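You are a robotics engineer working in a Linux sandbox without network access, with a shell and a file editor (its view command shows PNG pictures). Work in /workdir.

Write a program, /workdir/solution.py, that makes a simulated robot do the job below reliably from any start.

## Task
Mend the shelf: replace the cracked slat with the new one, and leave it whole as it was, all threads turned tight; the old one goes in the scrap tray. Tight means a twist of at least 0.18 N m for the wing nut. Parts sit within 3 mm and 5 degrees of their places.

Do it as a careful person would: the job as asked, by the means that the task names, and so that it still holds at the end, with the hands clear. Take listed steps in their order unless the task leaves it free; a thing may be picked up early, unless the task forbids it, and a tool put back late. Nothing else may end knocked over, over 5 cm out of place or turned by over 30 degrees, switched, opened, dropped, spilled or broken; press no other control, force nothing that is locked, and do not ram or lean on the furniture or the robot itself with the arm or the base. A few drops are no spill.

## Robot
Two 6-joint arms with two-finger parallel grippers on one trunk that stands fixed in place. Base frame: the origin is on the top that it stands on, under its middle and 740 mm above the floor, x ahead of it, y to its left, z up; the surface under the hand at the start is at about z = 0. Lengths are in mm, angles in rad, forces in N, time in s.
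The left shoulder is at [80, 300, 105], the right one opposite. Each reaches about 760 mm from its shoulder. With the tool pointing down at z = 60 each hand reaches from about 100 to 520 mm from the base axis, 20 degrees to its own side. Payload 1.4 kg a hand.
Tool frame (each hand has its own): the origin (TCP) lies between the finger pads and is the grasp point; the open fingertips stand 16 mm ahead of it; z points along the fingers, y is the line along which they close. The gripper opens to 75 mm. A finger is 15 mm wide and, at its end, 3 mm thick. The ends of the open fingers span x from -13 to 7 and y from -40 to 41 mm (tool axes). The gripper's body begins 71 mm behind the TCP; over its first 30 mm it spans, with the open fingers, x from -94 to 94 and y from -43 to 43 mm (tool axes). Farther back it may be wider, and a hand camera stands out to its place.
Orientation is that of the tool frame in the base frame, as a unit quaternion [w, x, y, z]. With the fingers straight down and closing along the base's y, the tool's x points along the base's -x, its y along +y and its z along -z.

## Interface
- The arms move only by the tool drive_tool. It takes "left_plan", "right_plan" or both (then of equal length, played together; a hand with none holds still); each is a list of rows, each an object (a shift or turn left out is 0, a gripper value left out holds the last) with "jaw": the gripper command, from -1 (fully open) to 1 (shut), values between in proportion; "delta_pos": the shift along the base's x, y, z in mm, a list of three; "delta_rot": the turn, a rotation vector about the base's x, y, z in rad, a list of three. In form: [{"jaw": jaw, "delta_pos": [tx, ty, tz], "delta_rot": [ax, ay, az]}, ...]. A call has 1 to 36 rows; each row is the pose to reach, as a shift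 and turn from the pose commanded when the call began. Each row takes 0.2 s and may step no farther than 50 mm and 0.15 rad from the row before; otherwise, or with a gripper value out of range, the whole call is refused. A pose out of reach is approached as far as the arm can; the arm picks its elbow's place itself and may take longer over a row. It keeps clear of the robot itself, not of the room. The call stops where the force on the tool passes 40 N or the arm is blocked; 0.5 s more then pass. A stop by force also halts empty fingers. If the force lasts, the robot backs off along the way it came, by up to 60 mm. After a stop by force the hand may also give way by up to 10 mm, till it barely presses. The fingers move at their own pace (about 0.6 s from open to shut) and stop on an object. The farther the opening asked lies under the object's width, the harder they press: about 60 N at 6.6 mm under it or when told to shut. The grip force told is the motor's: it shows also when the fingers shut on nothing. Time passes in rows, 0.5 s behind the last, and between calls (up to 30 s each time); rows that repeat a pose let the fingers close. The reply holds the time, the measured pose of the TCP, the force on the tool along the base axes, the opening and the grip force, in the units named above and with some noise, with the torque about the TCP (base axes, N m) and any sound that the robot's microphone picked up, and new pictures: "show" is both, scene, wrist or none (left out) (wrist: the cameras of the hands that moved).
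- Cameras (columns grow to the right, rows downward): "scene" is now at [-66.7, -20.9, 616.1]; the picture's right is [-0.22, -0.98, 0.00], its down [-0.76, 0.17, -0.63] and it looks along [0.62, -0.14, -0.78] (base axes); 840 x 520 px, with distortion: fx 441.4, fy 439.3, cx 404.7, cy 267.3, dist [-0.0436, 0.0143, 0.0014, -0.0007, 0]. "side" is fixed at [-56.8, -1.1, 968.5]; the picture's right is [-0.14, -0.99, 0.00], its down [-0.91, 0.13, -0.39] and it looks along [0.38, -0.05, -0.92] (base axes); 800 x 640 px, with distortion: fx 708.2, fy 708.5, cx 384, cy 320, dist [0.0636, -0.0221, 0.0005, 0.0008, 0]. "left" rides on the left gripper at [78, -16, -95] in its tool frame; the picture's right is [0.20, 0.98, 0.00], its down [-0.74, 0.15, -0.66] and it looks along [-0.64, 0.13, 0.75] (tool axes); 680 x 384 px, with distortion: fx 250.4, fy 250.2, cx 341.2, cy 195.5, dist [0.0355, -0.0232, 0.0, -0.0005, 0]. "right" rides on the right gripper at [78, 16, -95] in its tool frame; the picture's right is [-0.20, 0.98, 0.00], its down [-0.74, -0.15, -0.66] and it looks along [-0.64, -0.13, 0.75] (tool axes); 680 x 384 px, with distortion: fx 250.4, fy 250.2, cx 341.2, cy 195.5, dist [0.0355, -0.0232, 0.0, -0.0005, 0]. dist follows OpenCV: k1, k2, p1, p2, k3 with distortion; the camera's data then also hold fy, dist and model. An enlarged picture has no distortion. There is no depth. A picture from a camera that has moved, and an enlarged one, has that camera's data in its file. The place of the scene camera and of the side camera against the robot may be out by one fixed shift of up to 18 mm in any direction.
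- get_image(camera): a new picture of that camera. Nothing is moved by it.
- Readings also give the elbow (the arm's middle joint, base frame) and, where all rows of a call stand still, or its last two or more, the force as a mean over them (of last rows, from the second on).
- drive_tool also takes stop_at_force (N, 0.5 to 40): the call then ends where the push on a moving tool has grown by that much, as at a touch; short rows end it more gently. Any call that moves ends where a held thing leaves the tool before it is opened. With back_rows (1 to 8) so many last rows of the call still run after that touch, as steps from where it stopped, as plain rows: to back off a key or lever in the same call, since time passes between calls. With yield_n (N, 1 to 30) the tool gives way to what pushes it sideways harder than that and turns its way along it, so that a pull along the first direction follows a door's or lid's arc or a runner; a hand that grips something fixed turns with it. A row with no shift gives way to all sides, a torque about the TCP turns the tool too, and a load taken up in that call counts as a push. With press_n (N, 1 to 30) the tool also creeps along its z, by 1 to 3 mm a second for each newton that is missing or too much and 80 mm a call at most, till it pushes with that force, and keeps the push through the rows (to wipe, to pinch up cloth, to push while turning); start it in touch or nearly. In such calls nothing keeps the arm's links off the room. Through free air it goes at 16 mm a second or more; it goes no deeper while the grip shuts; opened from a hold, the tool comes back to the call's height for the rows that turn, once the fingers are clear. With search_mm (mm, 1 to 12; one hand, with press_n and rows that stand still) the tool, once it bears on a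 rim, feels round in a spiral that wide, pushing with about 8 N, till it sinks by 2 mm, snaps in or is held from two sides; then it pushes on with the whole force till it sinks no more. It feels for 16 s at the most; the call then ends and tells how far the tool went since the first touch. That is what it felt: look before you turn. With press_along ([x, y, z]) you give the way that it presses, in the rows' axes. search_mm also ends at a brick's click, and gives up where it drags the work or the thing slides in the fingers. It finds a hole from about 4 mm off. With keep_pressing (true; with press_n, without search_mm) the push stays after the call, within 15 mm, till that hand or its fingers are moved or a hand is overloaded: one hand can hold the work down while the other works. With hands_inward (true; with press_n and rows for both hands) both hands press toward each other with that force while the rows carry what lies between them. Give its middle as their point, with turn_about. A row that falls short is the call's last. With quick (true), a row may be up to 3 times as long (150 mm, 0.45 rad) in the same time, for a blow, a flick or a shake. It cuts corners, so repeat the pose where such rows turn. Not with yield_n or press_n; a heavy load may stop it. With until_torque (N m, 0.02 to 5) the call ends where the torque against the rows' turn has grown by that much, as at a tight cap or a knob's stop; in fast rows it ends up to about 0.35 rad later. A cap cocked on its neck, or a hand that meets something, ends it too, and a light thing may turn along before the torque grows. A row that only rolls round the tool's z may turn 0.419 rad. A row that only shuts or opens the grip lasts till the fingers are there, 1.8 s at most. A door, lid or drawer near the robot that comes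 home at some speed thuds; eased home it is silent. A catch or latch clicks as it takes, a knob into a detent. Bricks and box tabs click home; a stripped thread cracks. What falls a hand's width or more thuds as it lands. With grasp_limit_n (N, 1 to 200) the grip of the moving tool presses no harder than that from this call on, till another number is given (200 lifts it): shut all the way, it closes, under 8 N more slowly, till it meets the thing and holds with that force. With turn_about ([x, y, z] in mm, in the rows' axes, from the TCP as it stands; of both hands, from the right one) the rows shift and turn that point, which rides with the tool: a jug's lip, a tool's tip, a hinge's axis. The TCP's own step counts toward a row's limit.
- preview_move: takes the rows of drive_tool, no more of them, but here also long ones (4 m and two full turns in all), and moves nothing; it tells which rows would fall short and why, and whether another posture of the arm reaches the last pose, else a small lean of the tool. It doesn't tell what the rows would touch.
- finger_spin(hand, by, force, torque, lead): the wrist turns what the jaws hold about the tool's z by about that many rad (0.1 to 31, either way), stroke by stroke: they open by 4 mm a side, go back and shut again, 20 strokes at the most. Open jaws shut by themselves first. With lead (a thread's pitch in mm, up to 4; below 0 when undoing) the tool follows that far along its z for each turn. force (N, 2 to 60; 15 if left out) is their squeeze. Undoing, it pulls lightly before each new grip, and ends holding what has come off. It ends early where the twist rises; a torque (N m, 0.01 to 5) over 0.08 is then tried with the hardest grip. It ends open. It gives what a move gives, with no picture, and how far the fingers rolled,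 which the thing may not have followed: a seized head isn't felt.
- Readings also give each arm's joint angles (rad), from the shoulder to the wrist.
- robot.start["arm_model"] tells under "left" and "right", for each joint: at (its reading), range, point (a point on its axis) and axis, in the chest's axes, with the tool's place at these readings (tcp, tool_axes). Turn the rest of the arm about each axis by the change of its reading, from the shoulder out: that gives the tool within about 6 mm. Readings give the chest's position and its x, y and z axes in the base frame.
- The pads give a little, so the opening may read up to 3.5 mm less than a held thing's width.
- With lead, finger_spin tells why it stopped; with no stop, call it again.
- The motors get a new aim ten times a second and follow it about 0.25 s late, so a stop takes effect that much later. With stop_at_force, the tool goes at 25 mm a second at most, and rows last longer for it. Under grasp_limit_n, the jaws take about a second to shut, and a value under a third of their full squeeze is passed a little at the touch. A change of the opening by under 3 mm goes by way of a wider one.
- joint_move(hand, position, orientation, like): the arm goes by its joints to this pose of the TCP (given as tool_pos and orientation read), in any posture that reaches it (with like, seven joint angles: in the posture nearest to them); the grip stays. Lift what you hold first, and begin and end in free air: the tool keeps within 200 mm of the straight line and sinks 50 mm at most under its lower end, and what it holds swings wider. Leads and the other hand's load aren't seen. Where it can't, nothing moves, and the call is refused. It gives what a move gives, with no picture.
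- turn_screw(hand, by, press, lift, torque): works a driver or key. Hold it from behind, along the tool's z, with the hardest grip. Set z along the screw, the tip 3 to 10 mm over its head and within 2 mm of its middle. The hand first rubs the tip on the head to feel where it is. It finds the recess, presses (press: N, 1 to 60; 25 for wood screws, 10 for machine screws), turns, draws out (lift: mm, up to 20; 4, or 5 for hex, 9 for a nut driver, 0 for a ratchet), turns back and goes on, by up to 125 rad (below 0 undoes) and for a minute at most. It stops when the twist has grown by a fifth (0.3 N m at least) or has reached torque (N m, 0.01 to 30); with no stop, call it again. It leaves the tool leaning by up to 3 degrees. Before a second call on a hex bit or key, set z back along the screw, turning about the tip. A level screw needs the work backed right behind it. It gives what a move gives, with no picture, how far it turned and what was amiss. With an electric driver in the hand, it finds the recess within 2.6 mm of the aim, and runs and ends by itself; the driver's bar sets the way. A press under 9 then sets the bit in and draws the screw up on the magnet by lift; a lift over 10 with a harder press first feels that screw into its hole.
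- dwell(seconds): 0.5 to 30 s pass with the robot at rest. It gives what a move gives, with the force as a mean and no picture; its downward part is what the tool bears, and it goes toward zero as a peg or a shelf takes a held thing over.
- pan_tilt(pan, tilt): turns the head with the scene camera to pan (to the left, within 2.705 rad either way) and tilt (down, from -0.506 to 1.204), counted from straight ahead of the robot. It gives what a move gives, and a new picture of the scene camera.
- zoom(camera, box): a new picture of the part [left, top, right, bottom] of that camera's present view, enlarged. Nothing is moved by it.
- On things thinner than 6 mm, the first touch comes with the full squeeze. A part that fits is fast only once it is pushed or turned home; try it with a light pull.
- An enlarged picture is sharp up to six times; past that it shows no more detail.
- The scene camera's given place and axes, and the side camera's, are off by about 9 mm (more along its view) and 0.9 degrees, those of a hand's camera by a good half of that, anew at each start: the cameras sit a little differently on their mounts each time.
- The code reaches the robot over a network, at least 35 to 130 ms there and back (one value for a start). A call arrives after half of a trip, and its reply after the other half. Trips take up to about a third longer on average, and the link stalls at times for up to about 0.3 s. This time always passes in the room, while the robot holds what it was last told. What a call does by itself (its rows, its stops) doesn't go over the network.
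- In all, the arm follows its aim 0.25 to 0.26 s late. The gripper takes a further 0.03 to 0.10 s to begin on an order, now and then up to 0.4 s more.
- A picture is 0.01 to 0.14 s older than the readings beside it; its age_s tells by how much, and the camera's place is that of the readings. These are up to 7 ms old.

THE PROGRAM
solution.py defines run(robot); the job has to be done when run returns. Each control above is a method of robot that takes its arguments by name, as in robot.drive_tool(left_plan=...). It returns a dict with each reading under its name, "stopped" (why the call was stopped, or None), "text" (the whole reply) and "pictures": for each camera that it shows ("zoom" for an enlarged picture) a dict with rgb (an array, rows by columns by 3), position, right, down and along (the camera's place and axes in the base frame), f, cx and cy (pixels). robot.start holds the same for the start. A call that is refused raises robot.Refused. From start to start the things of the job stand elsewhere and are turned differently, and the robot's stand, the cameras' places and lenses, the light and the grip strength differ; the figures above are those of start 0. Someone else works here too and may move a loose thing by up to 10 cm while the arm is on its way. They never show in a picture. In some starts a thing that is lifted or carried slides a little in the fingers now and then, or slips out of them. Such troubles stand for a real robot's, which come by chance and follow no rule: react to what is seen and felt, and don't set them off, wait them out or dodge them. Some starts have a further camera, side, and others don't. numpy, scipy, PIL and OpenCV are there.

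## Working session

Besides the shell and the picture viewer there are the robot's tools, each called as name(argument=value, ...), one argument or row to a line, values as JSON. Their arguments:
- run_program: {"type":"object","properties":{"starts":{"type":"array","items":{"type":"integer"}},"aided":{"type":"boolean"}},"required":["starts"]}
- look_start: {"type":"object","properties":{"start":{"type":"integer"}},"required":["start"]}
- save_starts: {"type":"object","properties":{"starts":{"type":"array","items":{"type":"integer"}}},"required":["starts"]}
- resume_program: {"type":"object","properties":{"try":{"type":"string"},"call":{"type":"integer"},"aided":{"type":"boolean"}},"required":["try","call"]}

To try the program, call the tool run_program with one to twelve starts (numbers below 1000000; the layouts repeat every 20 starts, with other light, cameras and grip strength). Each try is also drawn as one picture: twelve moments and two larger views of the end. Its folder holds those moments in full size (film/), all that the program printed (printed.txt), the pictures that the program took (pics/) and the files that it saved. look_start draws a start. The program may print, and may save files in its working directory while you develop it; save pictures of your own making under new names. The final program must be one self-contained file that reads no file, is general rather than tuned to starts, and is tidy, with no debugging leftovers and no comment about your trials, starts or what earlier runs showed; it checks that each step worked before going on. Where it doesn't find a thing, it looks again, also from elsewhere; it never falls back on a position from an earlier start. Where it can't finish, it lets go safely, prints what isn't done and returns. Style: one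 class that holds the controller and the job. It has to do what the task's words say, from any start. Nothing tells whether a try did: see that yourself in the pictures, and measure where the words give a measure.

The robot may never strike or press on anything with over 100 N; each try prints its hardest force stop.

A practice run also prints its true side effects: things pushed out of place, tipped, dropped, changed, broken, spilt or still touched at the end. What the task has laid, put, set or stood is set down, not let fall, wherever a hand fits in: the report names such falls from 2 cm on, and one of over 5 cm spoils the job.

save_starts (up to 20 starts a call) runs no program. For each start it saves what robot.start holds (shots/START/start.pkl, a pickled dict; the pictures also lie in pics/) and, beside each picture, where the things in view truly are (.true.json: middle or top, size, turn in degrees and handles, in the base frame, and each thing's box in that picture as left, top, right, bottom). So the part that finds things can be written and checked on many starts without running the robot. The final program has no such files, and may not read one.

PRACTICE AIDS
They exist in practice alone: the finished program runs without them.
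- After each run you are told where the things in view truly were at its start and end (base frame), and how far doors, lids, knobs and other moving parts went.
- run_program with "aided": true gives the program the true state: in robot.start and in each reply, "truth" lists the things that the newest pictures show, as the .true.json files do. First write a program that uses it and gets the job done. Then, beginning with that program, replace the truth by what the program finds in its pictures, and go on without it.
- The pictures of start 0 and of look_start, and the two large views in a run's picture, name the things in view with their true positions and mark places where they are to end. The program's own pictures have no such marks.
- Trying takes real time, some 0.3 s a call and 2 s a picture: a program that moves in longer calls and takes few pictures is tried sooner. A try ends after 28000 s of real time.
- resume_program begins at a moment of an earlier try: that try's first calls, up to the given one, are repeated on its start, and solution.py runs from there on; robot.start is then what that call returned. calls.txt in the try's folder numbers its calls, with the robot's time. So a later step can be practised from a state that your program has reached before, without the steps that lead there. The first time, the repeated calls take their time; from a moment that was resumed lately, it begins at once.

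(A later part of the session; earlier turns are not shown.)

```bash
cd /workdir && sed -n 393,590p runs/008_start8/log.txt | grep -v 'look v.*True' | cut -c1-170
```

```text
414 1022s    < lifts True [-3.3 375.8 10.9 y-0.0 t0.5] true [  0. 377.  14.] y0 t1 gap 43.2 F [-1.  -0.6 -1.2] Tz 0.04
415 1026s    < hoist None [-1.7 376.5 79.3 y-0.0 t0.7] true [  0. 378.  81.] y0 t1 gap 43.2 F [ 0.8  0.  -1.5] Tz -0.01
415 1026s    > place left
416 1031s     < bring_over None [-60.3 249.8 9.9 y0.0 t0.1] true [-58. 251.  12.] y0 t0 gap 43.2 F [-0.9  0.6  1. ] Tz 0.02
417 1031s      look v121 l x1.0 False 0.34/187 0.34/192 [-0.  0. -0.  0.  0. -0.]
417 1031s      fit v121 cracked slat True 0.64/74 0.66/80 [-59.8 249.7 10.3 y0.1 t0.4] true [-58. 251.  12.] y0 t0
419 1038s     < reach None [-0.7 -0.1 -0.6  0.3  0.2  0.1]
420 1040s     < ease None [ 3.   0.5  4.5 -0.  -0.6  0.3][-56.8 250.5 -0.4 y0.3 t0.6] true [-55. 251.   0.] y0 t1 gap 43.2 F [-1.5  0.2  2.9] Tz -0.01
423 1045s      look v122 l x1.0 False 0.39/227 0.40/228 [-0.  0. -0.  0.  0. -0.]
423 1045s      fit v122 cracked slat True 0.68/65 0.84/80 [-58.4 249.9 -1.0 y0.4 t0.6] true [-55. 252.   0.] y0 t0
423 1045s   > search cracked slat
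425 1053s     look v123 l x1.0 False 0.66/32 [-0.  0. -0.  0.  0. -0.]
425 1053s     on_table 0.96 [-58.4 245.9 0.0 y0.0 t0.0]
425 1053s     choose v123 cracked slat True 1.00/87 guess [-58.4 245.9 0.0 y0.0 t0.0] [-56.5 248.6 -0.3 y0.2 t0.1] true [-55. 252.   0.] y0 t0
425 1053s   > search scrap tray
427 1059s     look v124 l x1.0 False 0.00/0 0.00/0 [-0.  0. -0.  0.  0. -0.]
427 1059s     on_table 0.94 [2.0 378.2 0.0 y0.0 t0.0]
427 1059s     choose v124 scrap tray False 0.37/77 guess [2.0 378.2 0.0 y0.0 t0.0] [-2.0 378.2 -3.3 y0.0 t0.7] true [  5. 380.   0.] y0 t0
427 1059s     choose v124 scrap tray True 0.76/140 guess [-2.0 378.2 1.6 y0.0 t0.7] [3.9 376.6 -4.8 y-0.0 t1.4] true [  5. 380.   0.] y0 t0
427 1059s   > pick cracked slat
429 1067s     fit v125 cracked slat True 0.88/71 [-57.0 251.2 0.1 y0.2 t0.1] true [-55. 252.   0.] y0 t0
430 1071s    < reach None [-1.1  1.1 -0.6  0.   0.2  0.2]
431 1074s    < ease None [ 1.3 -0.   0.6  0.  -0.3  0.1] gap 59.0 F [ 0.7 -1.2  1.5] Tz 0.02
432 1074s     look v126 l x1.0 False 0.30/150 0.29/149 [-0.4 -0.2 -0.3 -0.   0.   0. ]
432 1074s     fit v126 cracked slat True 0.84/86 [-57.0 250.8 -0.3 y0.3 t0.2] true [-55. 252.   0.] y0 t0
433 1077s    < grasp None [-57.0 250.8 -0.3 y0.3 t0.2] true [-55. 252.   0.] y0 t0 gap 43.1 F [0.6 0.6 0.6] Tz -0.03
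434 1080s     < ease None [-1.9 -0.6 -3.3 -0.   0.7  0.1][-59.1 250.2 10.4 y0.4 t0.8] true [-57. 251.  10.] y0 t1 gap 43.1 F [ 1.4 -0.1 -1. ] Tz -0.05
435 1080s      look v127 l x1.0 False 0.36/205 0.37/210 [-0.1 -0.1 -0.1 -0.   0.   0. ]
435 1080s    < lifts True [-59.2 250.1 10.3 y0.4 t0.9] true [-57. 251.  10.] y0 t1 gap 43.1 F [ 1.4 -0.1 -1. ] Tz -0.05
436 1084s    < hoist None [-58.2 250.0 79.1 y0.4 t1.1] true [-56. 250.  78.] y0 t1 gap 43.1 F [-0.4  0.  -3. ] Tz 0.01
436 1084s   > place left
437 1089s    < bring_over None [2.0 375.7 49.9 y0.1 t1.2] true [  4. 376.  51.] y0 t1 gap 43.1 F [-0.9 -0.8 -1. ] Tz 0.02
438 1089s     look v128 l x1.0 False 0.74/38 [-0.2 -0.1 -0.2 -0.   0.   0. ]
438 1089s     fit v128 scrap tray True 0.51/69 0.61/79 [4.4 378.8 -4.6 y0.1 t1.4] true [  5. 380.   0.] y0 t0
439 1093s    < bring_over None [7.6 379.6 52.6 y0.0 t1.6] true [ 10. 380.  52.] y0 t2 gap 43.1 F [3.6 2.6 0.2] Tz -0.05
440 1093s     look v129 l x1.0 False 0.83/38 [-0. -0. -0. -0.  0.  0.]
440 1093s     fit v129 cracked slat True 0.78/54 0.83/60 [7.6 379.5 52.2 y-0.0 t1.7] true [ 10. 380.  52.] y0 t2
443 1102s    < reach None [ 1.3  0.1  0.4  0.  -0.1  0. ]
444 1105s    < ease None [ 1.4  0.8  2.9  0.1 -0.4 -0.1][5.9 379.6 39.3 y-0.0 t1.6] true [  8. 380.  40.] y0 t2 gap 43.1 F [1.5 1.2 0.8] Tz -0.02
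445 1107s    < ease None [ 1.3  0.9  2.3  0.2 -0.5  0.2][5.8 379.7 32.6 y0.2 t1.7] true [  8. 380.  33.] y0 t2 gap 43.1 F [1.9 1.4 0.9] Tz 0.01
446 1110s    < ease None [-1.4  0.5  0.8  0.   0.   0. ][2.9 379.2 24.4 y0.1 t1.4] true [  5. 379.  25.] y0 t2 gap 43.1 F [ 1.1 -0.6  0. ] Tz 0.01
447 1112s    < ease None [ 1.4  1.2  0.9  0.1 -0.4 -0.1][5.9 379.9 16.3 y-0.0 t1.6] true [  8. 380.  17.] y0 t2 gap 43.1 F [ 0.4  0.  -0.8] Tz -0.02
448 1115s    < ease None [ 1.6  1.3  2.5  0.2 -0.5  0. ][6.2 380.0 9.9 y0.1 t1.7] true [  9. 380.  10.] y0 t2 gap 43.1 F [1.7 0.4 0.8] Tz 0.03
449 1118s    < ease None [ 2.1  0.6  2.5  0.2 -0.5  0. ][6.6 379.3 3.4 y0.1 t1.7] true [  9. 380.   4.] y0 t2 gap 43.1 F [-1.1  0.2  0.1] Tz 0.00
450 1120s    < ease None [ 1.   0.6  7.7  0.1 -0.4 -0.1][5.5 379.4 2.1 y-0.0 t1.6] true [  8. 380.   4.] y0 t2 gap 43.1 F [2.6 0.2 4.2] Tz -0.03
450 1120s   !! SETBACK in place the cracked slat does not go down
450 1120s   > empty_hand
451 1124s     < ease None [-2.2 -0.2 -4.4 -0.2  0.8 -0.1][3.1 379.1 9.7 y-0.1 t1.3] true [  5. 380.  10.] y0 t2 gap 43.1 F [ 0.5  0.8 -1.3] Tz -0.01
452 1124s      look v130 l x1.0 False 0.50/7 [-0. -0. -0. -0.  0.  0.]
452 1124s    < lifts True [3.0 379.1 9.7 y-0.1 t1.3] true [  5. 380.  10.] y0 t2 gap 43.1 F [ 0.5  0.8 -1.3] Tz -0.01
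453 1127s    < hoist None [4.9 379.9 79.6 y-0.1 t1.4] true [  7. 380.  80.] y0 t2 gap 43.1 F [-0.6  0.3 -1.8] Tz -0.04
453 1127s    > place left
454 1132s     < bring_over None [-60.8 250.2 9.9 y-0.2 t0.2] true [-59. 251.  10.] y0 t0 gap 43.1 F [ 0.4 -0.3 -0.9] Tz 0.01
455 1132s      look v131 l x1.0 False 0.34/203 0.36/212 [-0. -0. -0. -0.  0.  0.]
455 1132s      fit v131 cracked slat True 0.59/69 0.59/69 [-60.5 250.2 10.2 y-0.2 t0.5] true [-59. 251.  10.] y0 t0
456 1136s     < reach None [ 0.5  0.6 -0.2 -0.1  0.1  0.1]
457 1139s     < ease None [ 0.6 -0.   4.2  0.1 -0.1  0.2][-59.4 250.0 -0.8 y0.2 t0.1] true [-58. 251.   0.] y0 t0 gap 43.1 F [ 2.6 -0.6  2.6] Tz 0.03
460 1144s      look v132 l x1.0 False 0.41/241 0.41/239 [-0. -0. -0. -0.  0.  0.]
460 1144s      fit v132 cracked slat True 0.83/79 [-59.8 250.5 -0.7 y0.1 t0.2] true [-58. 251.   0.] y0 t0
460 1144s   > search cracked slat
462 1151s     look v133 l x1.0 False 0.70/29 [-0. -0. -0. -0.  0. -0.]
462 1151s     on_table 0.96 [-59.8 246.5 0.0 y0.0 t0.0]
462 1151s     choose v133 cracked slat True 0.99/86 guess [-59.8 246.5 0.0 y0.0 t0.0] [-58.2 248.7 -0.1 y-0.1 t0.0] true [-58. 251.   0.] y0 t0
462 1151s   > search scrap tray
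464 1157s     look v134 l x1.0 False 0.00/0 0.00/0 [-0. -0. -0. -0.  0. -0.]
464 1157s     on_table 0.94 [4.4 382.8 0.0 y0.0 t0.0]
464 1157s     choose v134 scrap tray False 0.40/87 guess [4.4 382.8 0.0 y0.0 t0.0] [4.4 378.8 -4.6 y0.1 t1.4] true [  5. 380.   0.] y0 t0
464 1157s     choose v134 scrap tray True 0.74/137 guess [4.4 378.8 1.3 y0.1 t1.4] [4.8 377.7 -3.1 y0.1 t1.6] true [  5. 380.   0.] y0 t0
464 1157s   > pick cracked slat
466 1166s     look v135 l x1.0 False 0.41/261 0.40/257 [-0. -0. -0. -0.  0.  0.]
466 1166s     fit v135 cracked slat True 0.87/72 [-60.5 250.4 -0.3 y-0.0 t0.1] true [-58. 251.   0.] y0 t0
467 1170s    < reach None [ 0.9 -0.1 -0.4  0.2  0.2 -0.2]
468 1173s    < ease None [-1.6 -0.3  0.6 -0.1  0.1 -0. ] gap 58.9 F [1.1 0.4 0.3] Tz -0.01
469 1173s     look v136 l x1.0 False 0.29/154 0.31/152 [-0. -0. -0. -0.  0.  0.]
469 1173s     fit v136 cracked slat True 0.82/84 [-60.0 249.7 -0.4 y0.0 t0.1] true [-58. 251.   0.] y0 t0
470 1176s    < reach None [-0.6 -0.7  0.1 -0.  -0.  -0.1]
471 1178s    < grasp None [-60.0 249.7 -0.4 y0.0 t0.1] true [-58. 250.   0.] y0 t0 gap 42.8 F [-0.5 -0.3  0.3] Tz 0.00
472 1181s     < ease None [-3.6  0.1 -3.3  0.   0.8  0. ][-63.8 249.3 10.3 y-0.0 t0.9] true [-61. 250.   9.] y0 t1 gap 42.8 F [ 1.2 -0.9 -0.9] Tz 0.00
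473 1181s      look v137 l x1.0 False 0.38/216 0.38/219 [-0. -0. -0. -0.  0.  0.]
473 1181s    < lifts True [-63.8 249.3 10.3 y-0.0 t0.9] true [-61. 250.   9.] y0 t1 gap 42.8 F [ 1.2 -0.9 -0.9] Tz 0.00
474 1185s    < hoist None [-61.4 249.4 80.5 y0.1 t0.9] true [-59. 250.  79.] y0 t1 gap 42.8 F [ 0.   0.1 -2.7] Tz 0.01
474 1185s   > place left
475 1190s    < bring_over None [4.3 377.8 50.6 y-0.1 t1.6] true [  6. 378.  51.] y0 t2 gap 42.8 F [ 0.6  0.3 -0.9] Tz 0.00
476 1190s     look v138 l x1.0 False 0.83/39 [-0. -0. -0. -0.  0.  0.]
476 1190s     fit v138 scrap tray True 0.77/82 0.77/81 [4.7 379.1 -2.8 y-0.1 t1.6] true [  5. 380.   0.] y0 t0
477 1194s    < bring_over None [3.7 377.8 50.3 y0.1 t1.5] true [  6. 377.  51.] y0 t2 gap 42.8 F [-0.8 -0.6 -0.9] Tz 0.02
478 1194s     look v139 l x1.0 False 0.89/43 [-0. -0. -0. -0.  0.  0.]
478 1194s     fit v139 cracked slat True 0.93/84 [3.5 377.7 49.6 y0.1 t1.5] true [  6. 377.  51.] y0 t2
480 1200s    < reach None [ 0.7  0.9  0.4 -0.  -0.1 -0.2]
481 1203s    < ease None [ 0.6  0.2  1.2 -0.  -0.1  0. ][5.4 379.2 37.6 y-0.1 t1.6] true [  8. 380.  39.] y0 t2 gap 42.8 F [-0.9  0.4 -0.1] Tz -0.01
482 1205s    < ease None [ 1.8  0.2  3.2  0.2 -0.4 -0.1][6.6 379.2 31.8 y-0.2 t1.8] true [  9. 380.  33.] y0 t2 gap 42.8 F [ 0.9 -1.   0.8] Tz -0.03
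483 1208s    < ease None [ 0.3 -0.6 -0.3  0.2 -0.1  0.2][5.1 378.5 22.5 y0.1 t1.8] true [  8. 379.  24.] y0 t2 gap 42.8 F [-1.2 -0.8 -0.3] Tz 0.00
484 1210s    < ease None [ 1.2 -0.1  2.6  0.1 -0.4 -0.1][6.1 378.9 16.2 y-0.2 t1.7] true [  9. 380.  17.] y0 t2 gap 42.8 F [3.5 0.8 0.4] Tz -0.02
485 1213s    < ease None [ 1.9  0.5  2.3  0.1 -0.5  0. ][6.8 379.5 9.5 y-0.1 t1.7] true [ 10. 379.  10.] y0 t2 gap 42.8 F [-0.9 -1.1 -0.9] Tz 0.01
486 1215s    < ease None [ 0.7 -0.7  1.9  0.1 -0.2  0.1][5.5 378.3 2.4 y-0.1 t1.7] true [  8. 379.   4.] y0 t2 gap 42.8 F [ 0.4  0.4 -0.9] Tz -0.02
489 1220s     look v140 l x1.0 False 0.84/24 [-0. -0. -0. -0.  0.  0.]
489 1220s     fit v140 cracked slat True 0.89/83 [6.6 378.8 1.1 y-0.1 t1.6] true [  8. 379.   4.] y0 t0
489 1220s == checkpoint 11
489 1220s  > seat slat
489 1220s   > pick slat
492 1231s     fit v141 slat True 0.74/60 0.85/68 [-194.2 -242.3 -1.4 y7.8 t0.2] true [-195. -242.    0.] y8 t0
493 1234s    < reach None [ 1.5  1.1  0.9  0.3 -0.2  0.1]
494 1238s    < ease None [-1.   0.1  0.4 -0.  -0.   0.1] gap 59.1 F [1.  0.2 0.6] Tz 0.03
495 1238s     fit v142 slat True 0.82/83 [-193.7 -242.0 -0.7 y7.9 t0.2] true [-195. -242.    0.] y8 t0
496 1240s    < grasp None [-193.7 -242.0 -0.7 y7.9 t0.2] true [-195. -243.    0.] y8 t0 gap 42.8 F [0.5 0.6 2.1] Tz -0.01
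497 1243s     < ease None [-2.8 -2.2 -2.3 -0.3  0.5  0.2][-196.6 -245.2 11.0 y8.0 t0.5] true [-198. -245.   11.] y8 t1 gap 42.8 F [-1.4  0.4 -2.1] Tz -0.02
498 1243s    < lifts True [-197.1 -244.8 10.9 y8.1 t0.5] true [-198. -245.   11.] y8 t1 gap 42.8 F [-1.4  0.4 -2.1] Tz -0.02
499 1246s    < hoist None [-193.8 -242.5 77.6 y8.2 t0.3] true [-192. -243.   24.] y8 t31 gap 42.8 F [ 0.4  0.1 -2. ] Tz 0.08
499 1246s   > place right
500 1252s    < bring_over None [-4.2 -50.7 43.5 y-0.2 t3.4] true [ -2. -53.  30.] y0 t7 gap 42.8 F [-1.1 -3.6  0.8] Tz -0.04
501 1252s     fit v144 slat False 0.19/12 0.45/28 [-3.2 -53.6 44.2 y-0.2 t3.6] true [ -2. -53.  30.] y0 t7
504 1262s    < reach None [ -3.1 -16.7   7.1  -3.1   0.5  -0.2]
505 1265s    < ease None [ -3.  -16.    8.8  -3.    0.4  -0.1][-3.1 -50.0 42.9 y-0.1 t3.0] true [ -2. -53.  30.] y0 t7 gap 42.8 F [  0.1 -10.7  13.7] Tz -0.06
506 1265s     fit v145 slat False 0.22/14 0.48/33 [-2.9 -53.2 43.6 y-0.1 t3.3] true [ -2. -53.  30.] y0 t7
507 1272s    < jiggle None [-2.8 -52.9 43.9 y-0.1 t4.3] true [ -2. -53.  31.] y0 t7 gap 42.8 F [ -3.9 -14.8  12.7] Tz -0.03
508 1274s    < ease None [ -5.  -23.6   8.8  -4.1   0.8  -0.2][-2.9 -53.0 43.7 y-0.1 t4.2] true [ -2. -53.  31.] y0 t7 gap 42.8 F [ -3.3 -16.2  12.1] Tz 0.00
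509 1274s     fit v146 slat False 0.22/14 0.47/30 [-2.6 -53.5 44.0 y-0.1 t4.2] true [ -2. -53.  31.] y0 t7
510 1281s    < jiggle None [-2.1 -53.5 44.3 y-0.2 t4.8] true [ -1. -53.  32.] y0 t7 gap 42.8 F [ -5.8 -17.5  10.9] Tz -0.13
511 1283s    < ease None [ -6.  -24.1   8.8  -4.5   1.6  -0.5][-2.1 -53.6 44.1 y-0.3 t4.8] true [ -1. -53.  32.] y0 t7 gap 42.8 F [ -4.9 -16.3  11. ] Tz -0.02
512 1283s     fit v147 slat False 0.15/10 0.45/30 [-2.1 -53.7 44.1 y-0.3 t4.8] true [ -1. -53.  32.] y0 t7
513 1291s    < jiggle None [-1.6 -53.6 44.4 y-0.2 t4.9] true [ -1. -53.  32.] y0 t7 gap 42.8 F [ -5.5 -16.6   8.9] Tz -0.14
514 1293s    < ease None [ -5.8 -24.1   8.7  -4.6   1.5  -0.5][-1.3 -53.6 44.1 y-0.1 t4.8] true [ -1. -53.  32.] y0 t7 gap 42.8 F [ -5.8 -16.8  12. ] Tz -0.13
515 1293s     fit v148 slat False 0.20/13 0.43/28 [-1.6 -53.6 44.1 y-0.2 t4.8] true [ -1. -53.  32.] y0 t7
516 1300s    < jiggle None [-1.3 -53.7 44.1 y-0.1 t4.6] true [  0. -53.  32.] y0 t7 gap 42.8 F [ -1.3 -13.7  11.3] Tz -0.11
517 1302s    < ease None [ -5.8 -24.3   8.9  -4.2   1.3  -0.6][-1.2 -53.7 44.0 y-0.1 t4.4] true [  0. -53.  32.] y0 t7 gap 42.8 F [ -0.6 -11.8  14.4] Tz -0.13
518 1302s     fit v149 slat False 0.24/15 0.43/26 [-1.3 -53.6 44.0 y-0.1 t4.5] true [  0. -53.  32.] y0 t7
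519 1309s    < jiggle None [-0.7 -53.4 44.1 y-0.1 t4.7] true [  0. -53.  31.] y0 t7 gap 42.8 F [ -1.1 -12.6  13.3] Tz -0.13
520 1312s    < ease None [ -5.2 -24.1   8.7  -4.1   1.1  -0.8][-0.6 -53.5 43.9 y-0.1 t4.3] true [  0. -53.  31.] y0 t7 gap 42.8 F [  0.3 -10.2  15. ] Tz -0.10
521 1312s     fit v150 slat False 0.20/13 0.42/27 [-0.6 -53.6 43.9 y-0.1 t4.3] true [  0. -53.  31.] y0 t7
522 1319s    < jiggle None [0.2 -53.7 44.5 y-0.2 t4.6] true [  1. -53.  31.] y0 t7 gap 42.8 F [ 1.4 -9.5 15.1] Tz -0.11
523 1321s    < ease None [ -4.4 -24.2   8.7  -4.4   1.2  -0.8][0.2 -53.7 44.2 y-0.0 t4.6] true [  1. -53.  31.] y0 t7 gap 42.8 F [ -3.  -13.   12.4] Tz -0.12
524 1321s     fit v151 slat False 0.20/13 0.42/26 [0.1 -53.7 44.1 y-0.1 t4.6] true [  1. -53.  31.] y0 t7
525 1328s    < jiggle None [0.6 -53.7 44.3 y0.0 t4.8] true [  2. -53.  32.] y0 t7 gap 42.8 F [ -1.1 -12.7  12.7] Tz -0.16
526 1330s    < ease None [ -3.9 -24.2   8.9  -4.4   1.3  -0.9][0.6 -53.7 44.2 y-0.1 t4.6] true [  2. -53.  32.] y0 t7 gap 42.8 F [  1.6 -11.2  13.4] Tz -0.21
527 1330s     fit v152 slat False 0.20/13 0.44/29 [0.5 -53.6 44.1 y-0.1 t4.6] true [  2. -53.  32.] y0 t7
528 1338s    < jiggle None [0.8 -53.6 44.1 y-0.1 t4.5] true [  2. -53.  32.] y0 t7 gap 42.8 F [ -0.1 -10.5  13.3] Tz -0.17
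529 1340s    < ease None [ -3.3 -24.2   8.6  -4.1   0.8  -0.9][0.9 -53.5 43.7 y-0.0 t4.2] true [  2. -53.  31.] y0 t7 gap 42.8 F [ -0.7 -12.4  14.5] Tz -0.14
530 1340s     fit v153 slat False 0.19/12 0.53/47 [1.0 -53.6 43.9 y-0.1 t4.2] true [  2. -53.  31.] y0 t7
531 1347s    < jiggle None [1.8 -53.7 44.2 y-0.1 t4.5] true [  3. -53.  32.] y0 t7 gap 42.8 F [ -2.6 -14.5  11.4] Tz -0.19
532 1349s    < ease None [ -1.6 -24.2   8.8  -4.3   0.7  -1. ][1.8 -53.7 44.0 y-0.1 t4.4] true [  3. -53.  32.] y0 t7 gap 42.8 F [ 1.8 -9.  15.3] Tz -0.12
532 1349s   !! SETBACK in place the slat does not go down
532 1349s   > empty_hand
533 1354s     < ease None [  0.5  -1.2 -10.6  -0.7   0.5   0. ][2.1 -55.2 45.4 y-0.1 t5.1] true [  3. -53.  33.] y0 t7 gap 42.8 F [-0.1 -8.   4.3] Tz -0.05
534 1357s     < ease None [-0.  -1.2  0.6 -0.1 -0.1 -0. ][1.8 -54.9 44.6 y-0.1 t4.5] true [  3. -53.  32.] y0 t7 gap 42.8 F [ 3.7 -5.4 11.1] Tz 0.01
534 1357s    < lifts False [1.8 -54.9 44.6 y-0.1 t4.5] true [  3. -53.  32.] y0 t7 gap 42.8 F [ 3.7 -5.4 11.1] Tz 0.01
536 1362s   > search slat
538 1368s     on_table 0.94 [-10.2 -22.9 0.0 y162.0 t0.0]
538 1368s     choose v154 slat False 0.03/2 guess [-10.2 -22.9 0.0 y162.0 t0.0] [1.8 -54.9 44.6 y-0.1 t4.5] true [  4. -55.  31.] y0 t0
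538 1368s     choose v154 slat False 0.50/82 guess [1.8 -54.9 32.9 y-0.1 t4.5] [1.8 -54.9 44.6 y-0.1 t4.5] true [  4. -55.  31.] y0 t0
540 1378s     on_table 0.91 [-2.2 -38.9 0.0 y162.0 t0.0]
540 1378s     choose v155 slat False 0.05/3 guess [-2.2 -38.9 0.0 y162.0 t0.0] [1.8 -54.9 44.6 y-0.1 t4.5] true [  4. -55.  31.] y0 t0
540 1378s     choose v155 slat False 0.31/32 guess [1.8 -54.9 32.9 y-0.1 t4.5] [1.8 -54.9 44.6 y-0.1 t4.5] true [  4. -55.  31.] y0 t0
542 1383s     on_table 0.92 [-6.2 -26.9 0.0 y162.0 t0.0]
542 1383s     choose v156 slat False 0.07/4 guess [-6.2 -26.9 0.0 y162.0 t0.0] [1.8 -54.9 44.6 y-0.1 t4.5] true [  4. -55.  31.] y0 t0
542 1383s     choose v156 slat True 0.75/95 guess [1.8 -54.9 32.9 y-0.1 t4.5] [-0.9 -59.3 41.4 y0.5 t2.4] true [  4. -55.  31.] y0 t0
542 1383s   > pick slat
544 1388s     fit v157 slat True 0.47/35 0.14/10 [0.6 -56.2 41.5 y-1.2 t2.4] true [  4. -55.  31.] y0 t0
545 1392s    < reach None [-0.7  1.   0.8  0.1 -0.2  0.3]
546 1395s    < ease None [-0.4 -0.4 -0.6 -0.1  0.1 -0.2] gap 59.2 F [0.6 0.6 0.2] Tz 0.00
547 1395s     fit v158 slat False 0.37/40 0.15/30 [0.6 -56.2 41.5 y-1.2 t2.4] true [  4. -55.  31.] y0 t0
547 1395s   !! SETBACK in pick the slat is not where it was
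547 1395s   > empty_hand
549 1400s   > search slat
551 1407s     on_table 0.93 [-27.4 -36.2 0.0 y0.0 t0.0]
551 1407s     choose v159 slat False 0.78/41 guess [-27.4 -36.2 0.0 y0.0 t0.0] [0.6 -56.2 41.5 y-1.2 t2.4] true [  4. -55.  31.] y0 t0
551 1407s     choose v159 slat True 0.71/58 guess [0.6 -56.2 35.7 y-1.2 t2.4] [4.3 -55.9 34.9 y0.6 t6.2] true [  4. -55.  31.] y0 t0
551 1407s   > pick slat
553 1414s     fit v160 slat True 0.72/36 0.12/9 [2.8 -52.9 34.9 y-0.1 t6.2] true [  4. -55.  31.] y0 t0
555 1421s    < reach None [ 1.3  0.5  1.9  0.2 -0.6  0.2]
556 1424s    < ease None [ 0.4  1.4  3.8  0.3 -0.3 -0.2] gap 58.9 F [-2.  -1.5  1.2] Tz -0.02
557 1424s     fit v161 slat True 0.46/41 0.26/49 [2.1 -52.6 34.9 y0.1 t6.2] true [  4. -55.  31.] y0 t0
560 1433s    < reach None [ 0.6  1.7  3.7  0.6 -0.1 -0.1]
561 1434s    !! SETBACK in grasp the fingers missed the slat
561 1434s   > empty_hand
563 1440s   > search slat
```

```bash
cd /workdir && f(){ awk -v a=$2 -v b=$3 '$1>=a && $1<=b' runs/008_start$1/log.txt | grep -v 'look v.*True' | cut -c1-175; echo; }; f 0 468 507 | head -40; f 6 270 285; f 6 428 445
```

```text
469 1203s     fit v138 batten True 0.00/0 0.88/110 [-198.8 3.8 2.0 y-0.9 t0.6] true [-197.   86.    0.] y-1 t0
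470 1206s    < reach None [-0.4  0.  -1.3 -0.1 -0.   0.1]
471 1209s    < ease None [ 0.2  1.2 -0.1  0.1  0.1  0.1] gap 42.7 F [0.2 1.6 0.3] Tz -0.01
472 1209s     fit v139 batten True 0.77/93 0.77/92 [-198.9 3.8 1.8 y-0.8 t0.6] true [-197.   86.    0.] y-1 t0
473 1211s    < grasp None [-198.9 3.8 1.8 y-0.8 t0.6] true [-197.   86.    0.] y-1 t0 gap 27.1 F [0.  2.  0.3] Tz -0.02
474 1214s     < ease None [-0.4 -4.3 -4.1 -1.2  0.3 -0.1][-199.3 -0.9 11.6 y-0.8 t1.0] true [-197.   81.    5.] y-1 t1 gap 27.1 F [-1.  -0.3 -0.6] Tz -0.03
475 1214s    < lifts True [-199.1 -1.1 11.6 y-0.7 t1.0] true [-197.   81.    5.] y-1 t1 gap 27.1 F [-1.  -0.3 -0.6] Tz -0.03
476 1217s    < hoist None [-198.7 -0.3 79.3 y-0.7 t1.2] true [-197.   81.   71.] y-1 t2 gap 27.1 F [ 0.3  0.6 -2.2] Tz 0.02
476 1217s   > place right
477 1221s    < bring_over None [-94.7 -1.6 70.1 y0.1 t0.9] true [-94.  80.  64.] y0 t1 gap 27.1 F [ 0.8  1.  -0.6] Tz 0.02
478 1221s     fit v141 batten False 0.34/23 0.40/26 [-94.6 -1.5 69.5 y-0.1 t0.8] true [-94.  80.  64.] y0 t1
479 1224s    < reach None [-0.2 -0.9  0.4 -0.  -0.  -0. ]
480 1227s    < ease None [ 0.6  1.2  5.7  0.6 -0.5  0. ][-93.2 1.4 64.1 y0.0 t0.8] true [-93.  83.  63.] y0 t0 gap 27.1 F [0.1 0.1 2.2] Tz 0.03
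481 1227s     fit v142 batten True 0.42/49 0.41/49 [-92.5 1.4 64.4 y0.1 t0.8] true [-93.  83.  63.] y0 t0
482 1234s    < jiggle None [-92.1 1.2 64.4 y-0.2 t1.4] true [-93.  83.  62.] y0 t1 gap 27.1 F [-1.4 -1.5  2. ] Tz -0.03
483 1236s    < ease None [ 2.2  2.5  8.8  1.1 -1.1 -0.1][-92.6 1.8 64.2 y-0.2 t1.5] true [-92.  83.  62.] y0 t1 gap 27.1 F [ 0.  -0.6  5.6] Tz -0.03
484 1236s     fit v143 batten True 0.43/48 0.41/48 [-92.5 1.5 64.2 y-0.2 t1.5] true [-92.  83.  62.] y0 t1
485 1243s    < jiggle None [-92.4 0.9 64.5 y-0.2 t2.0] true [-94.  83.  62.] y0 t1 gap 27.1 F [0.4 2.  3.9] Tz 0.04
486 1245s    < ease None [ 3.1  3.2  8.9  1.6 -1.2 -0.1][-92.9 1.4 64.4 y0.0 t2.0] true [-93.  83.  62.] y0 t1 gap 27.1 F [-0.3 -0.9  3.9] Tz -0.01
487 1245s     fit v144 batten True 0.42/46 0.41/47 [-93.0 1.5 64.3 y0.0 t1.9] true [-93.  83.  62.] y0 t1
488 1253s    < jiggle None [-93.8 1.0 64.3 y0.1 t2.2] true [-95.  83.  61.] y0 t2 gap 27.1 F [-1.   0.5  2. ] Tz -0.05
489 1255s    < ease None [ 2.9  4.   8.7  2.1 -1.  -0.1][-93.9 1.2 64.1 y-0.0 t2.3] true [-95.  83.  61.] y0 t2 gap 27.1 F [0.  0.2 5.4] Tz -0.02
490 1255s     fit v145 batten False 0.35/22 0.40/34 [-94.4 1.4 64.3 y-0.0 t2.3] true [-95.  83.  61.] y0 t2
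491 1262s    < jiggle None [-94.6 1.0 64.4 y0.2 t1.8] true [-95.  82.  62.] y0 t1 gap 27.1 F [ 0.6 -1.6  2.9] Tz 0.03
492 1264s    < ease None [ 2.2  4.7  9.3  1.7 -1.1 -0.3][-94.3 0.6 64.7 y-0.2 t2.0] true [-94.  82.  62.] y0 t2 gap 27.1 F [-1.8 -0.9  3.5] Tz -0.01
493 1264s     fit v146 batten False 0.29/25 0.35/25 [-94.1 0.6 64.4 y-0.2 t2.0] true [-94.  82.  62.] y0 t2
494 1271s    < jiggle None [-95.2 -0.7 64.3 y0.2 t1.6] true [-95.  81.  62.] y0 t1 gap 27.1 F [-1.  -1.6  1.2] Tz -0.02
495 1273s    < ease None [ 1.2  3.9  8.9  1.4 -0.7  0. ][-95.4 -0.6 64.2 y0.2 t1.6] true [-95.  81.  62.] y0 t1 gap 27.1 F [1.1 0.2 5.4] Tz 0.02
496 1273s     fit v147 batten False 0.32/21 0.38/24 [-95.1 -0.9 64.3 y0.2 t1.6] true [-95.  81.  62.] y0 t1
497 1280s    < jiggle None [-94.3 -0.9 64.6 y-0.1 t1.9] true [-94.  81.  62.] y0 t1 gap 27.1 F [-1.7 -1.   2.7] Tz -0.01
498 1282s    < ease None [ 1.5  2.8  8.8  1.6 -0.9 -0.1][-94.2 -0.9 64.4 y0.0 t1.8] true [-95.  81.  62.] y0 t1 gap 27.1 F [-0.6 -1.2  4.8] Tz 0.03
499 1282s     fit v148 batten False 0.34/23 0.39/26 [-94.3 -0.5 64.4 y0.1 t1.8] true [-95.  81.  62.] y0 t1
500 1290s    < jiggle None [-93.7 0.2 64.4 y-0.1 t1.6] true [-94.  82.  62.] y0 t1 gap 27.1 F [ 0.1 -0.3  2.9] Tz 0.02
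501 1292s    < ease None [ 1.5  3.7  8.9  1.5 -0.6 -0. ][-93.9 0.4 64.3 y-0.0 t1.6] true [-94.  82.  62.] y0 t1 gap 27.1 F [-0.7 -0.8  5. ] Tz 0.03
502 1292s     fit v149 batten False 0.33/22 0.38/26 [-94.0 0.1 64.3 y-0.1 t1.7] true [-94.  82.  62.] y0 t1
503 1299s    < jiggle None [-93.3 -0.5 64.5 y-0.1 t1.7] true [-94.  81.  62.] y0 t1 gap 27.1 F [0.4 2.1 2. ] Tz 0.03
504 1301s    < ease None [ 1.6  3.7  8.6  1.5 -0.8  0. ][-93.8 0.2 64.2 y0.1 t1.7] true [-94.  81.  62.] y0 t1 gap 27.1 F [ 0.4 -0.3  4.8] Tz -0.03
505 1301s     fit v150 batten False 0.34/32 0.40/35 [-93.5 0.1 64.2 y0.1 t1.7] true [-94.  81.  62.] y0 t1
506 1308s    < jiggle None [-94.1 -1.2 64.3 y-0.2 t1.7] true [-95.  81.  62.] y0 t1 gap 27.1 F [0.1 1.2 3.2] Tz 0.02
507 1310s    < ease None [ 2.   2.1  8.7  1.6 -0.7 -0.1][-93.8 -1.4 64.0 y-0.1 t1.7] true [-95.  81.  62.] y0 t1 gap 27.1 F [-0.3  1.1  6.7] Tz -0.01
271 721s     fit v77 batten True 0.81/110 [-94.2 1.0 32.3 y-0.1 t0.0] true [-94.   0.  32.] y0 t0
272 724s    < reach None [ 1.7  1.2 -0.   0.3 -0.1 -0. ]
273 727s    < ease None [ 0.1  1.7  1.4  0.5  0.  -0.2] gap 42.8 F [0.1 1.9 0.8] Tz -0.03
274 727s     fit v78 batten True 0.66/75 0.70/106 [-94.3 1.5 32.4 y0.0 t0.1] true [-94.   0.  32.] y0 t0
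275 731s    < reach None [-0.9 -0.5 -0.2 -0.1  0.1  0. ]
276 732s    < grasp None [-94.3 1.5 32.4 y0.0 t0.1] true [-95.   0.  32.] y0 t0 gap 27.7 F [-1.5 -2.1  0.6] Tz 0.03
277 735s     < ease None [-0.3 -0.9 -3.4 -0.5 -0.  -0. ][-95.8 0.5 43.0 y-0.0 t0.4] true [-95.  -1.  41.] y0 t1 gap 27.7 F [-0.9  0.6 -1.5] Tz 0.02
278 735s    < lifts True [-96.5 0.0 43.3 y-0.1 t0.4] true [-95.  -1.  41.] y0 t1 gap 27.7 F [-0.9  0.6 -1.5] Tz 0.02
279 738s    < hoist None [-96.5 -0.8 80.2 y-0.1 t0.7] true [-95.  -2.  77.] y0 t1 gap 27.7 F [-0.3 -0.6 -2.3] Tz 0.00
279 738s   > place right
280 742s    < bring_over None [-161.9 0.7 10.6 y0.1 t0.1] true [-160.   -1.   10.] y0 t0 gap 27.7 F [0.9 4.  0.2] Tz -0.01
281 742s     fit v80 batten True 0.90/104 [-161.1 0.2 11.3 y0.1 t0.3] true [-160.   -1.   10.] y0 t0
284 750s    < reach None [ 0.3  0.7  0.1  0.2 -0.1  0.1]
285 753s    < ease None [ 0.4  1.   6.5  0.3 -0.1 -0.1][-161.6 1.1 1.6 y-0.1 t0.3] true [-161.    0.    0.] y0 t0 gap 27.7 F [-0.6 -0.2  4.7] Tz 0.04
285 753s   !! SETBACK in place the batten does not go down
285 753s   > empty_hand

428 1113s     fit v120 slat True 0.76/70 0.82/74 [0.5 -32.6 26.8 y-0.0 t2.9] true [ 17. -33.  24.] y0 t2
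429 1120s    < jiggle None [1.7 -32.8 27.0 y-0.0 t2.2] true [ 18. -33.  25.] y0 t2 gap 42.8 F [-0.9 -1.4  0.8] Tz 0.01
430 1122s    < ease None [ 6.1  3.5  8.6  0.6 -1.9 -0.1][1.7 -32.7 26.7 y-0.1 t2.0] true [ 18. -33.  25.] y0 t2 gap 42.8 F [-1.6 -0.8  3.2] Tz 0.01
431 1122s     fit v121 slat True 0.76/70 0.84/76 [1.6 -32.4 26.9 y0.0 t2.4] true [ 18. -33.  25.] y0 t2
432 1129s    < jiggle None [0.7 -33.1 26.6 y0.0 t1.9] true [ 17. -33.  24.] y0 t2 gap 42.8 F [-2.4 -1.2  0.7] Tz 0.02
433 1131s    < ease None [ 5.3  3.8  8.6  0.9 -1.8  0.1][0.9 -32.8 26.3 y0.1 t2.0] true [ 17. -33.  23.] y0 t2 gap 42.8 F [-0.8 -0.4  3. ] Tz 0.04
434 1131s     fit v122 slat True 0.76/72 0.81/73 [0.6 -32.6 26.1 y0.1 t2.8] true [ 17. -33.  23.] y0 t2
435 1138s    < jiggle None [-0.0 -33.2 25.8 y-0.2 t1.8] true [ 17. -34.  23.] y0 t3 gap 42.8 F [-2.4 -1.4 -0.1] Tz 0.04
436 1140s    < ease None [ 5.4  3.3  8.4  0.9 -1.7  0. ][0.9 -33.6 25.3 y-0.1 t1.9] true [ 18. -34.  22.] y0 t3 gap 42.8 F [0.9 1.3 2.7] Tz -0.03
437 1140s     fit v123 slat True 0.78/70 0.82/73 [0.8 -33.5 25.2 y-0.1 t3.2] true [ 18. -34.  22.] y0 t3
438 1147s    < jiggle None [1.1 -33.3 25.4 y-0.1 t2.1] true [ 18. -34.  22.] y0 t3 gap 42.8 F [-0.1  1.5  1.3] Tz -0.06
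439 1149s    < ease None [ 5.2  3.8  8.6  0.8 -1.9  0. ][0.8 -32.8 25.0 y0.0 t2.1] true [ 18. -34.  21.] y0 t3 gap 42.8 F [-1.  -0.3  2.1] Tz -0.04
440 1149s     fit v124 slat True 0.75/70 0.79/69 [0.9 -33.1 24.7 y0.0 t3.5] true [ 18. -34.  21.] y0 t3
441 1157s    < jiggle None [0.5 -33.5 24.8 y-0.1 t1.9] true [ 18. -34.  21.] y0 t3 gap 42.8 F [-0.3 -0.8  1.2] Tz -0.01
442 1159s    < ease None [ 5.   3.2  8.7  0.8 -1.7 -0. ][0.6 -33.3 24.5 y-0.1 t1.9] true [ 18. -34.  21.] y0 t3 gap 42.8 F [ 0.6 -0.2  2.8] Tz 0.03
443 1159s     fit v125 slat True 0.73/68 0.78/74 [0.7 -33.4 24.4 y-0.1 t3.7] true [ 18. -34.  21.] y0 t3
444 1166s    < jiggle None [-1.2 -32.8 24.5 y0.2 t1.7] true [ 17. -33.  21.] y0 t3 gap 42.8 F [ 0.7 -0.3  2. ] Tz 0.04
445 1168s    < ease None [ 3.5  3.2  8.5  0.9 -1.4  0.2][-1.0 -32.9 24.0 y0.2 t1.7] true [ 17. -33.  20.] y0 t3 gap 42.8 F [3.6 2.8 5.7] Tz 0.00
445 1168s   !! SETBACK in place the slat does not go down
445 1168s   > empty_hand
```

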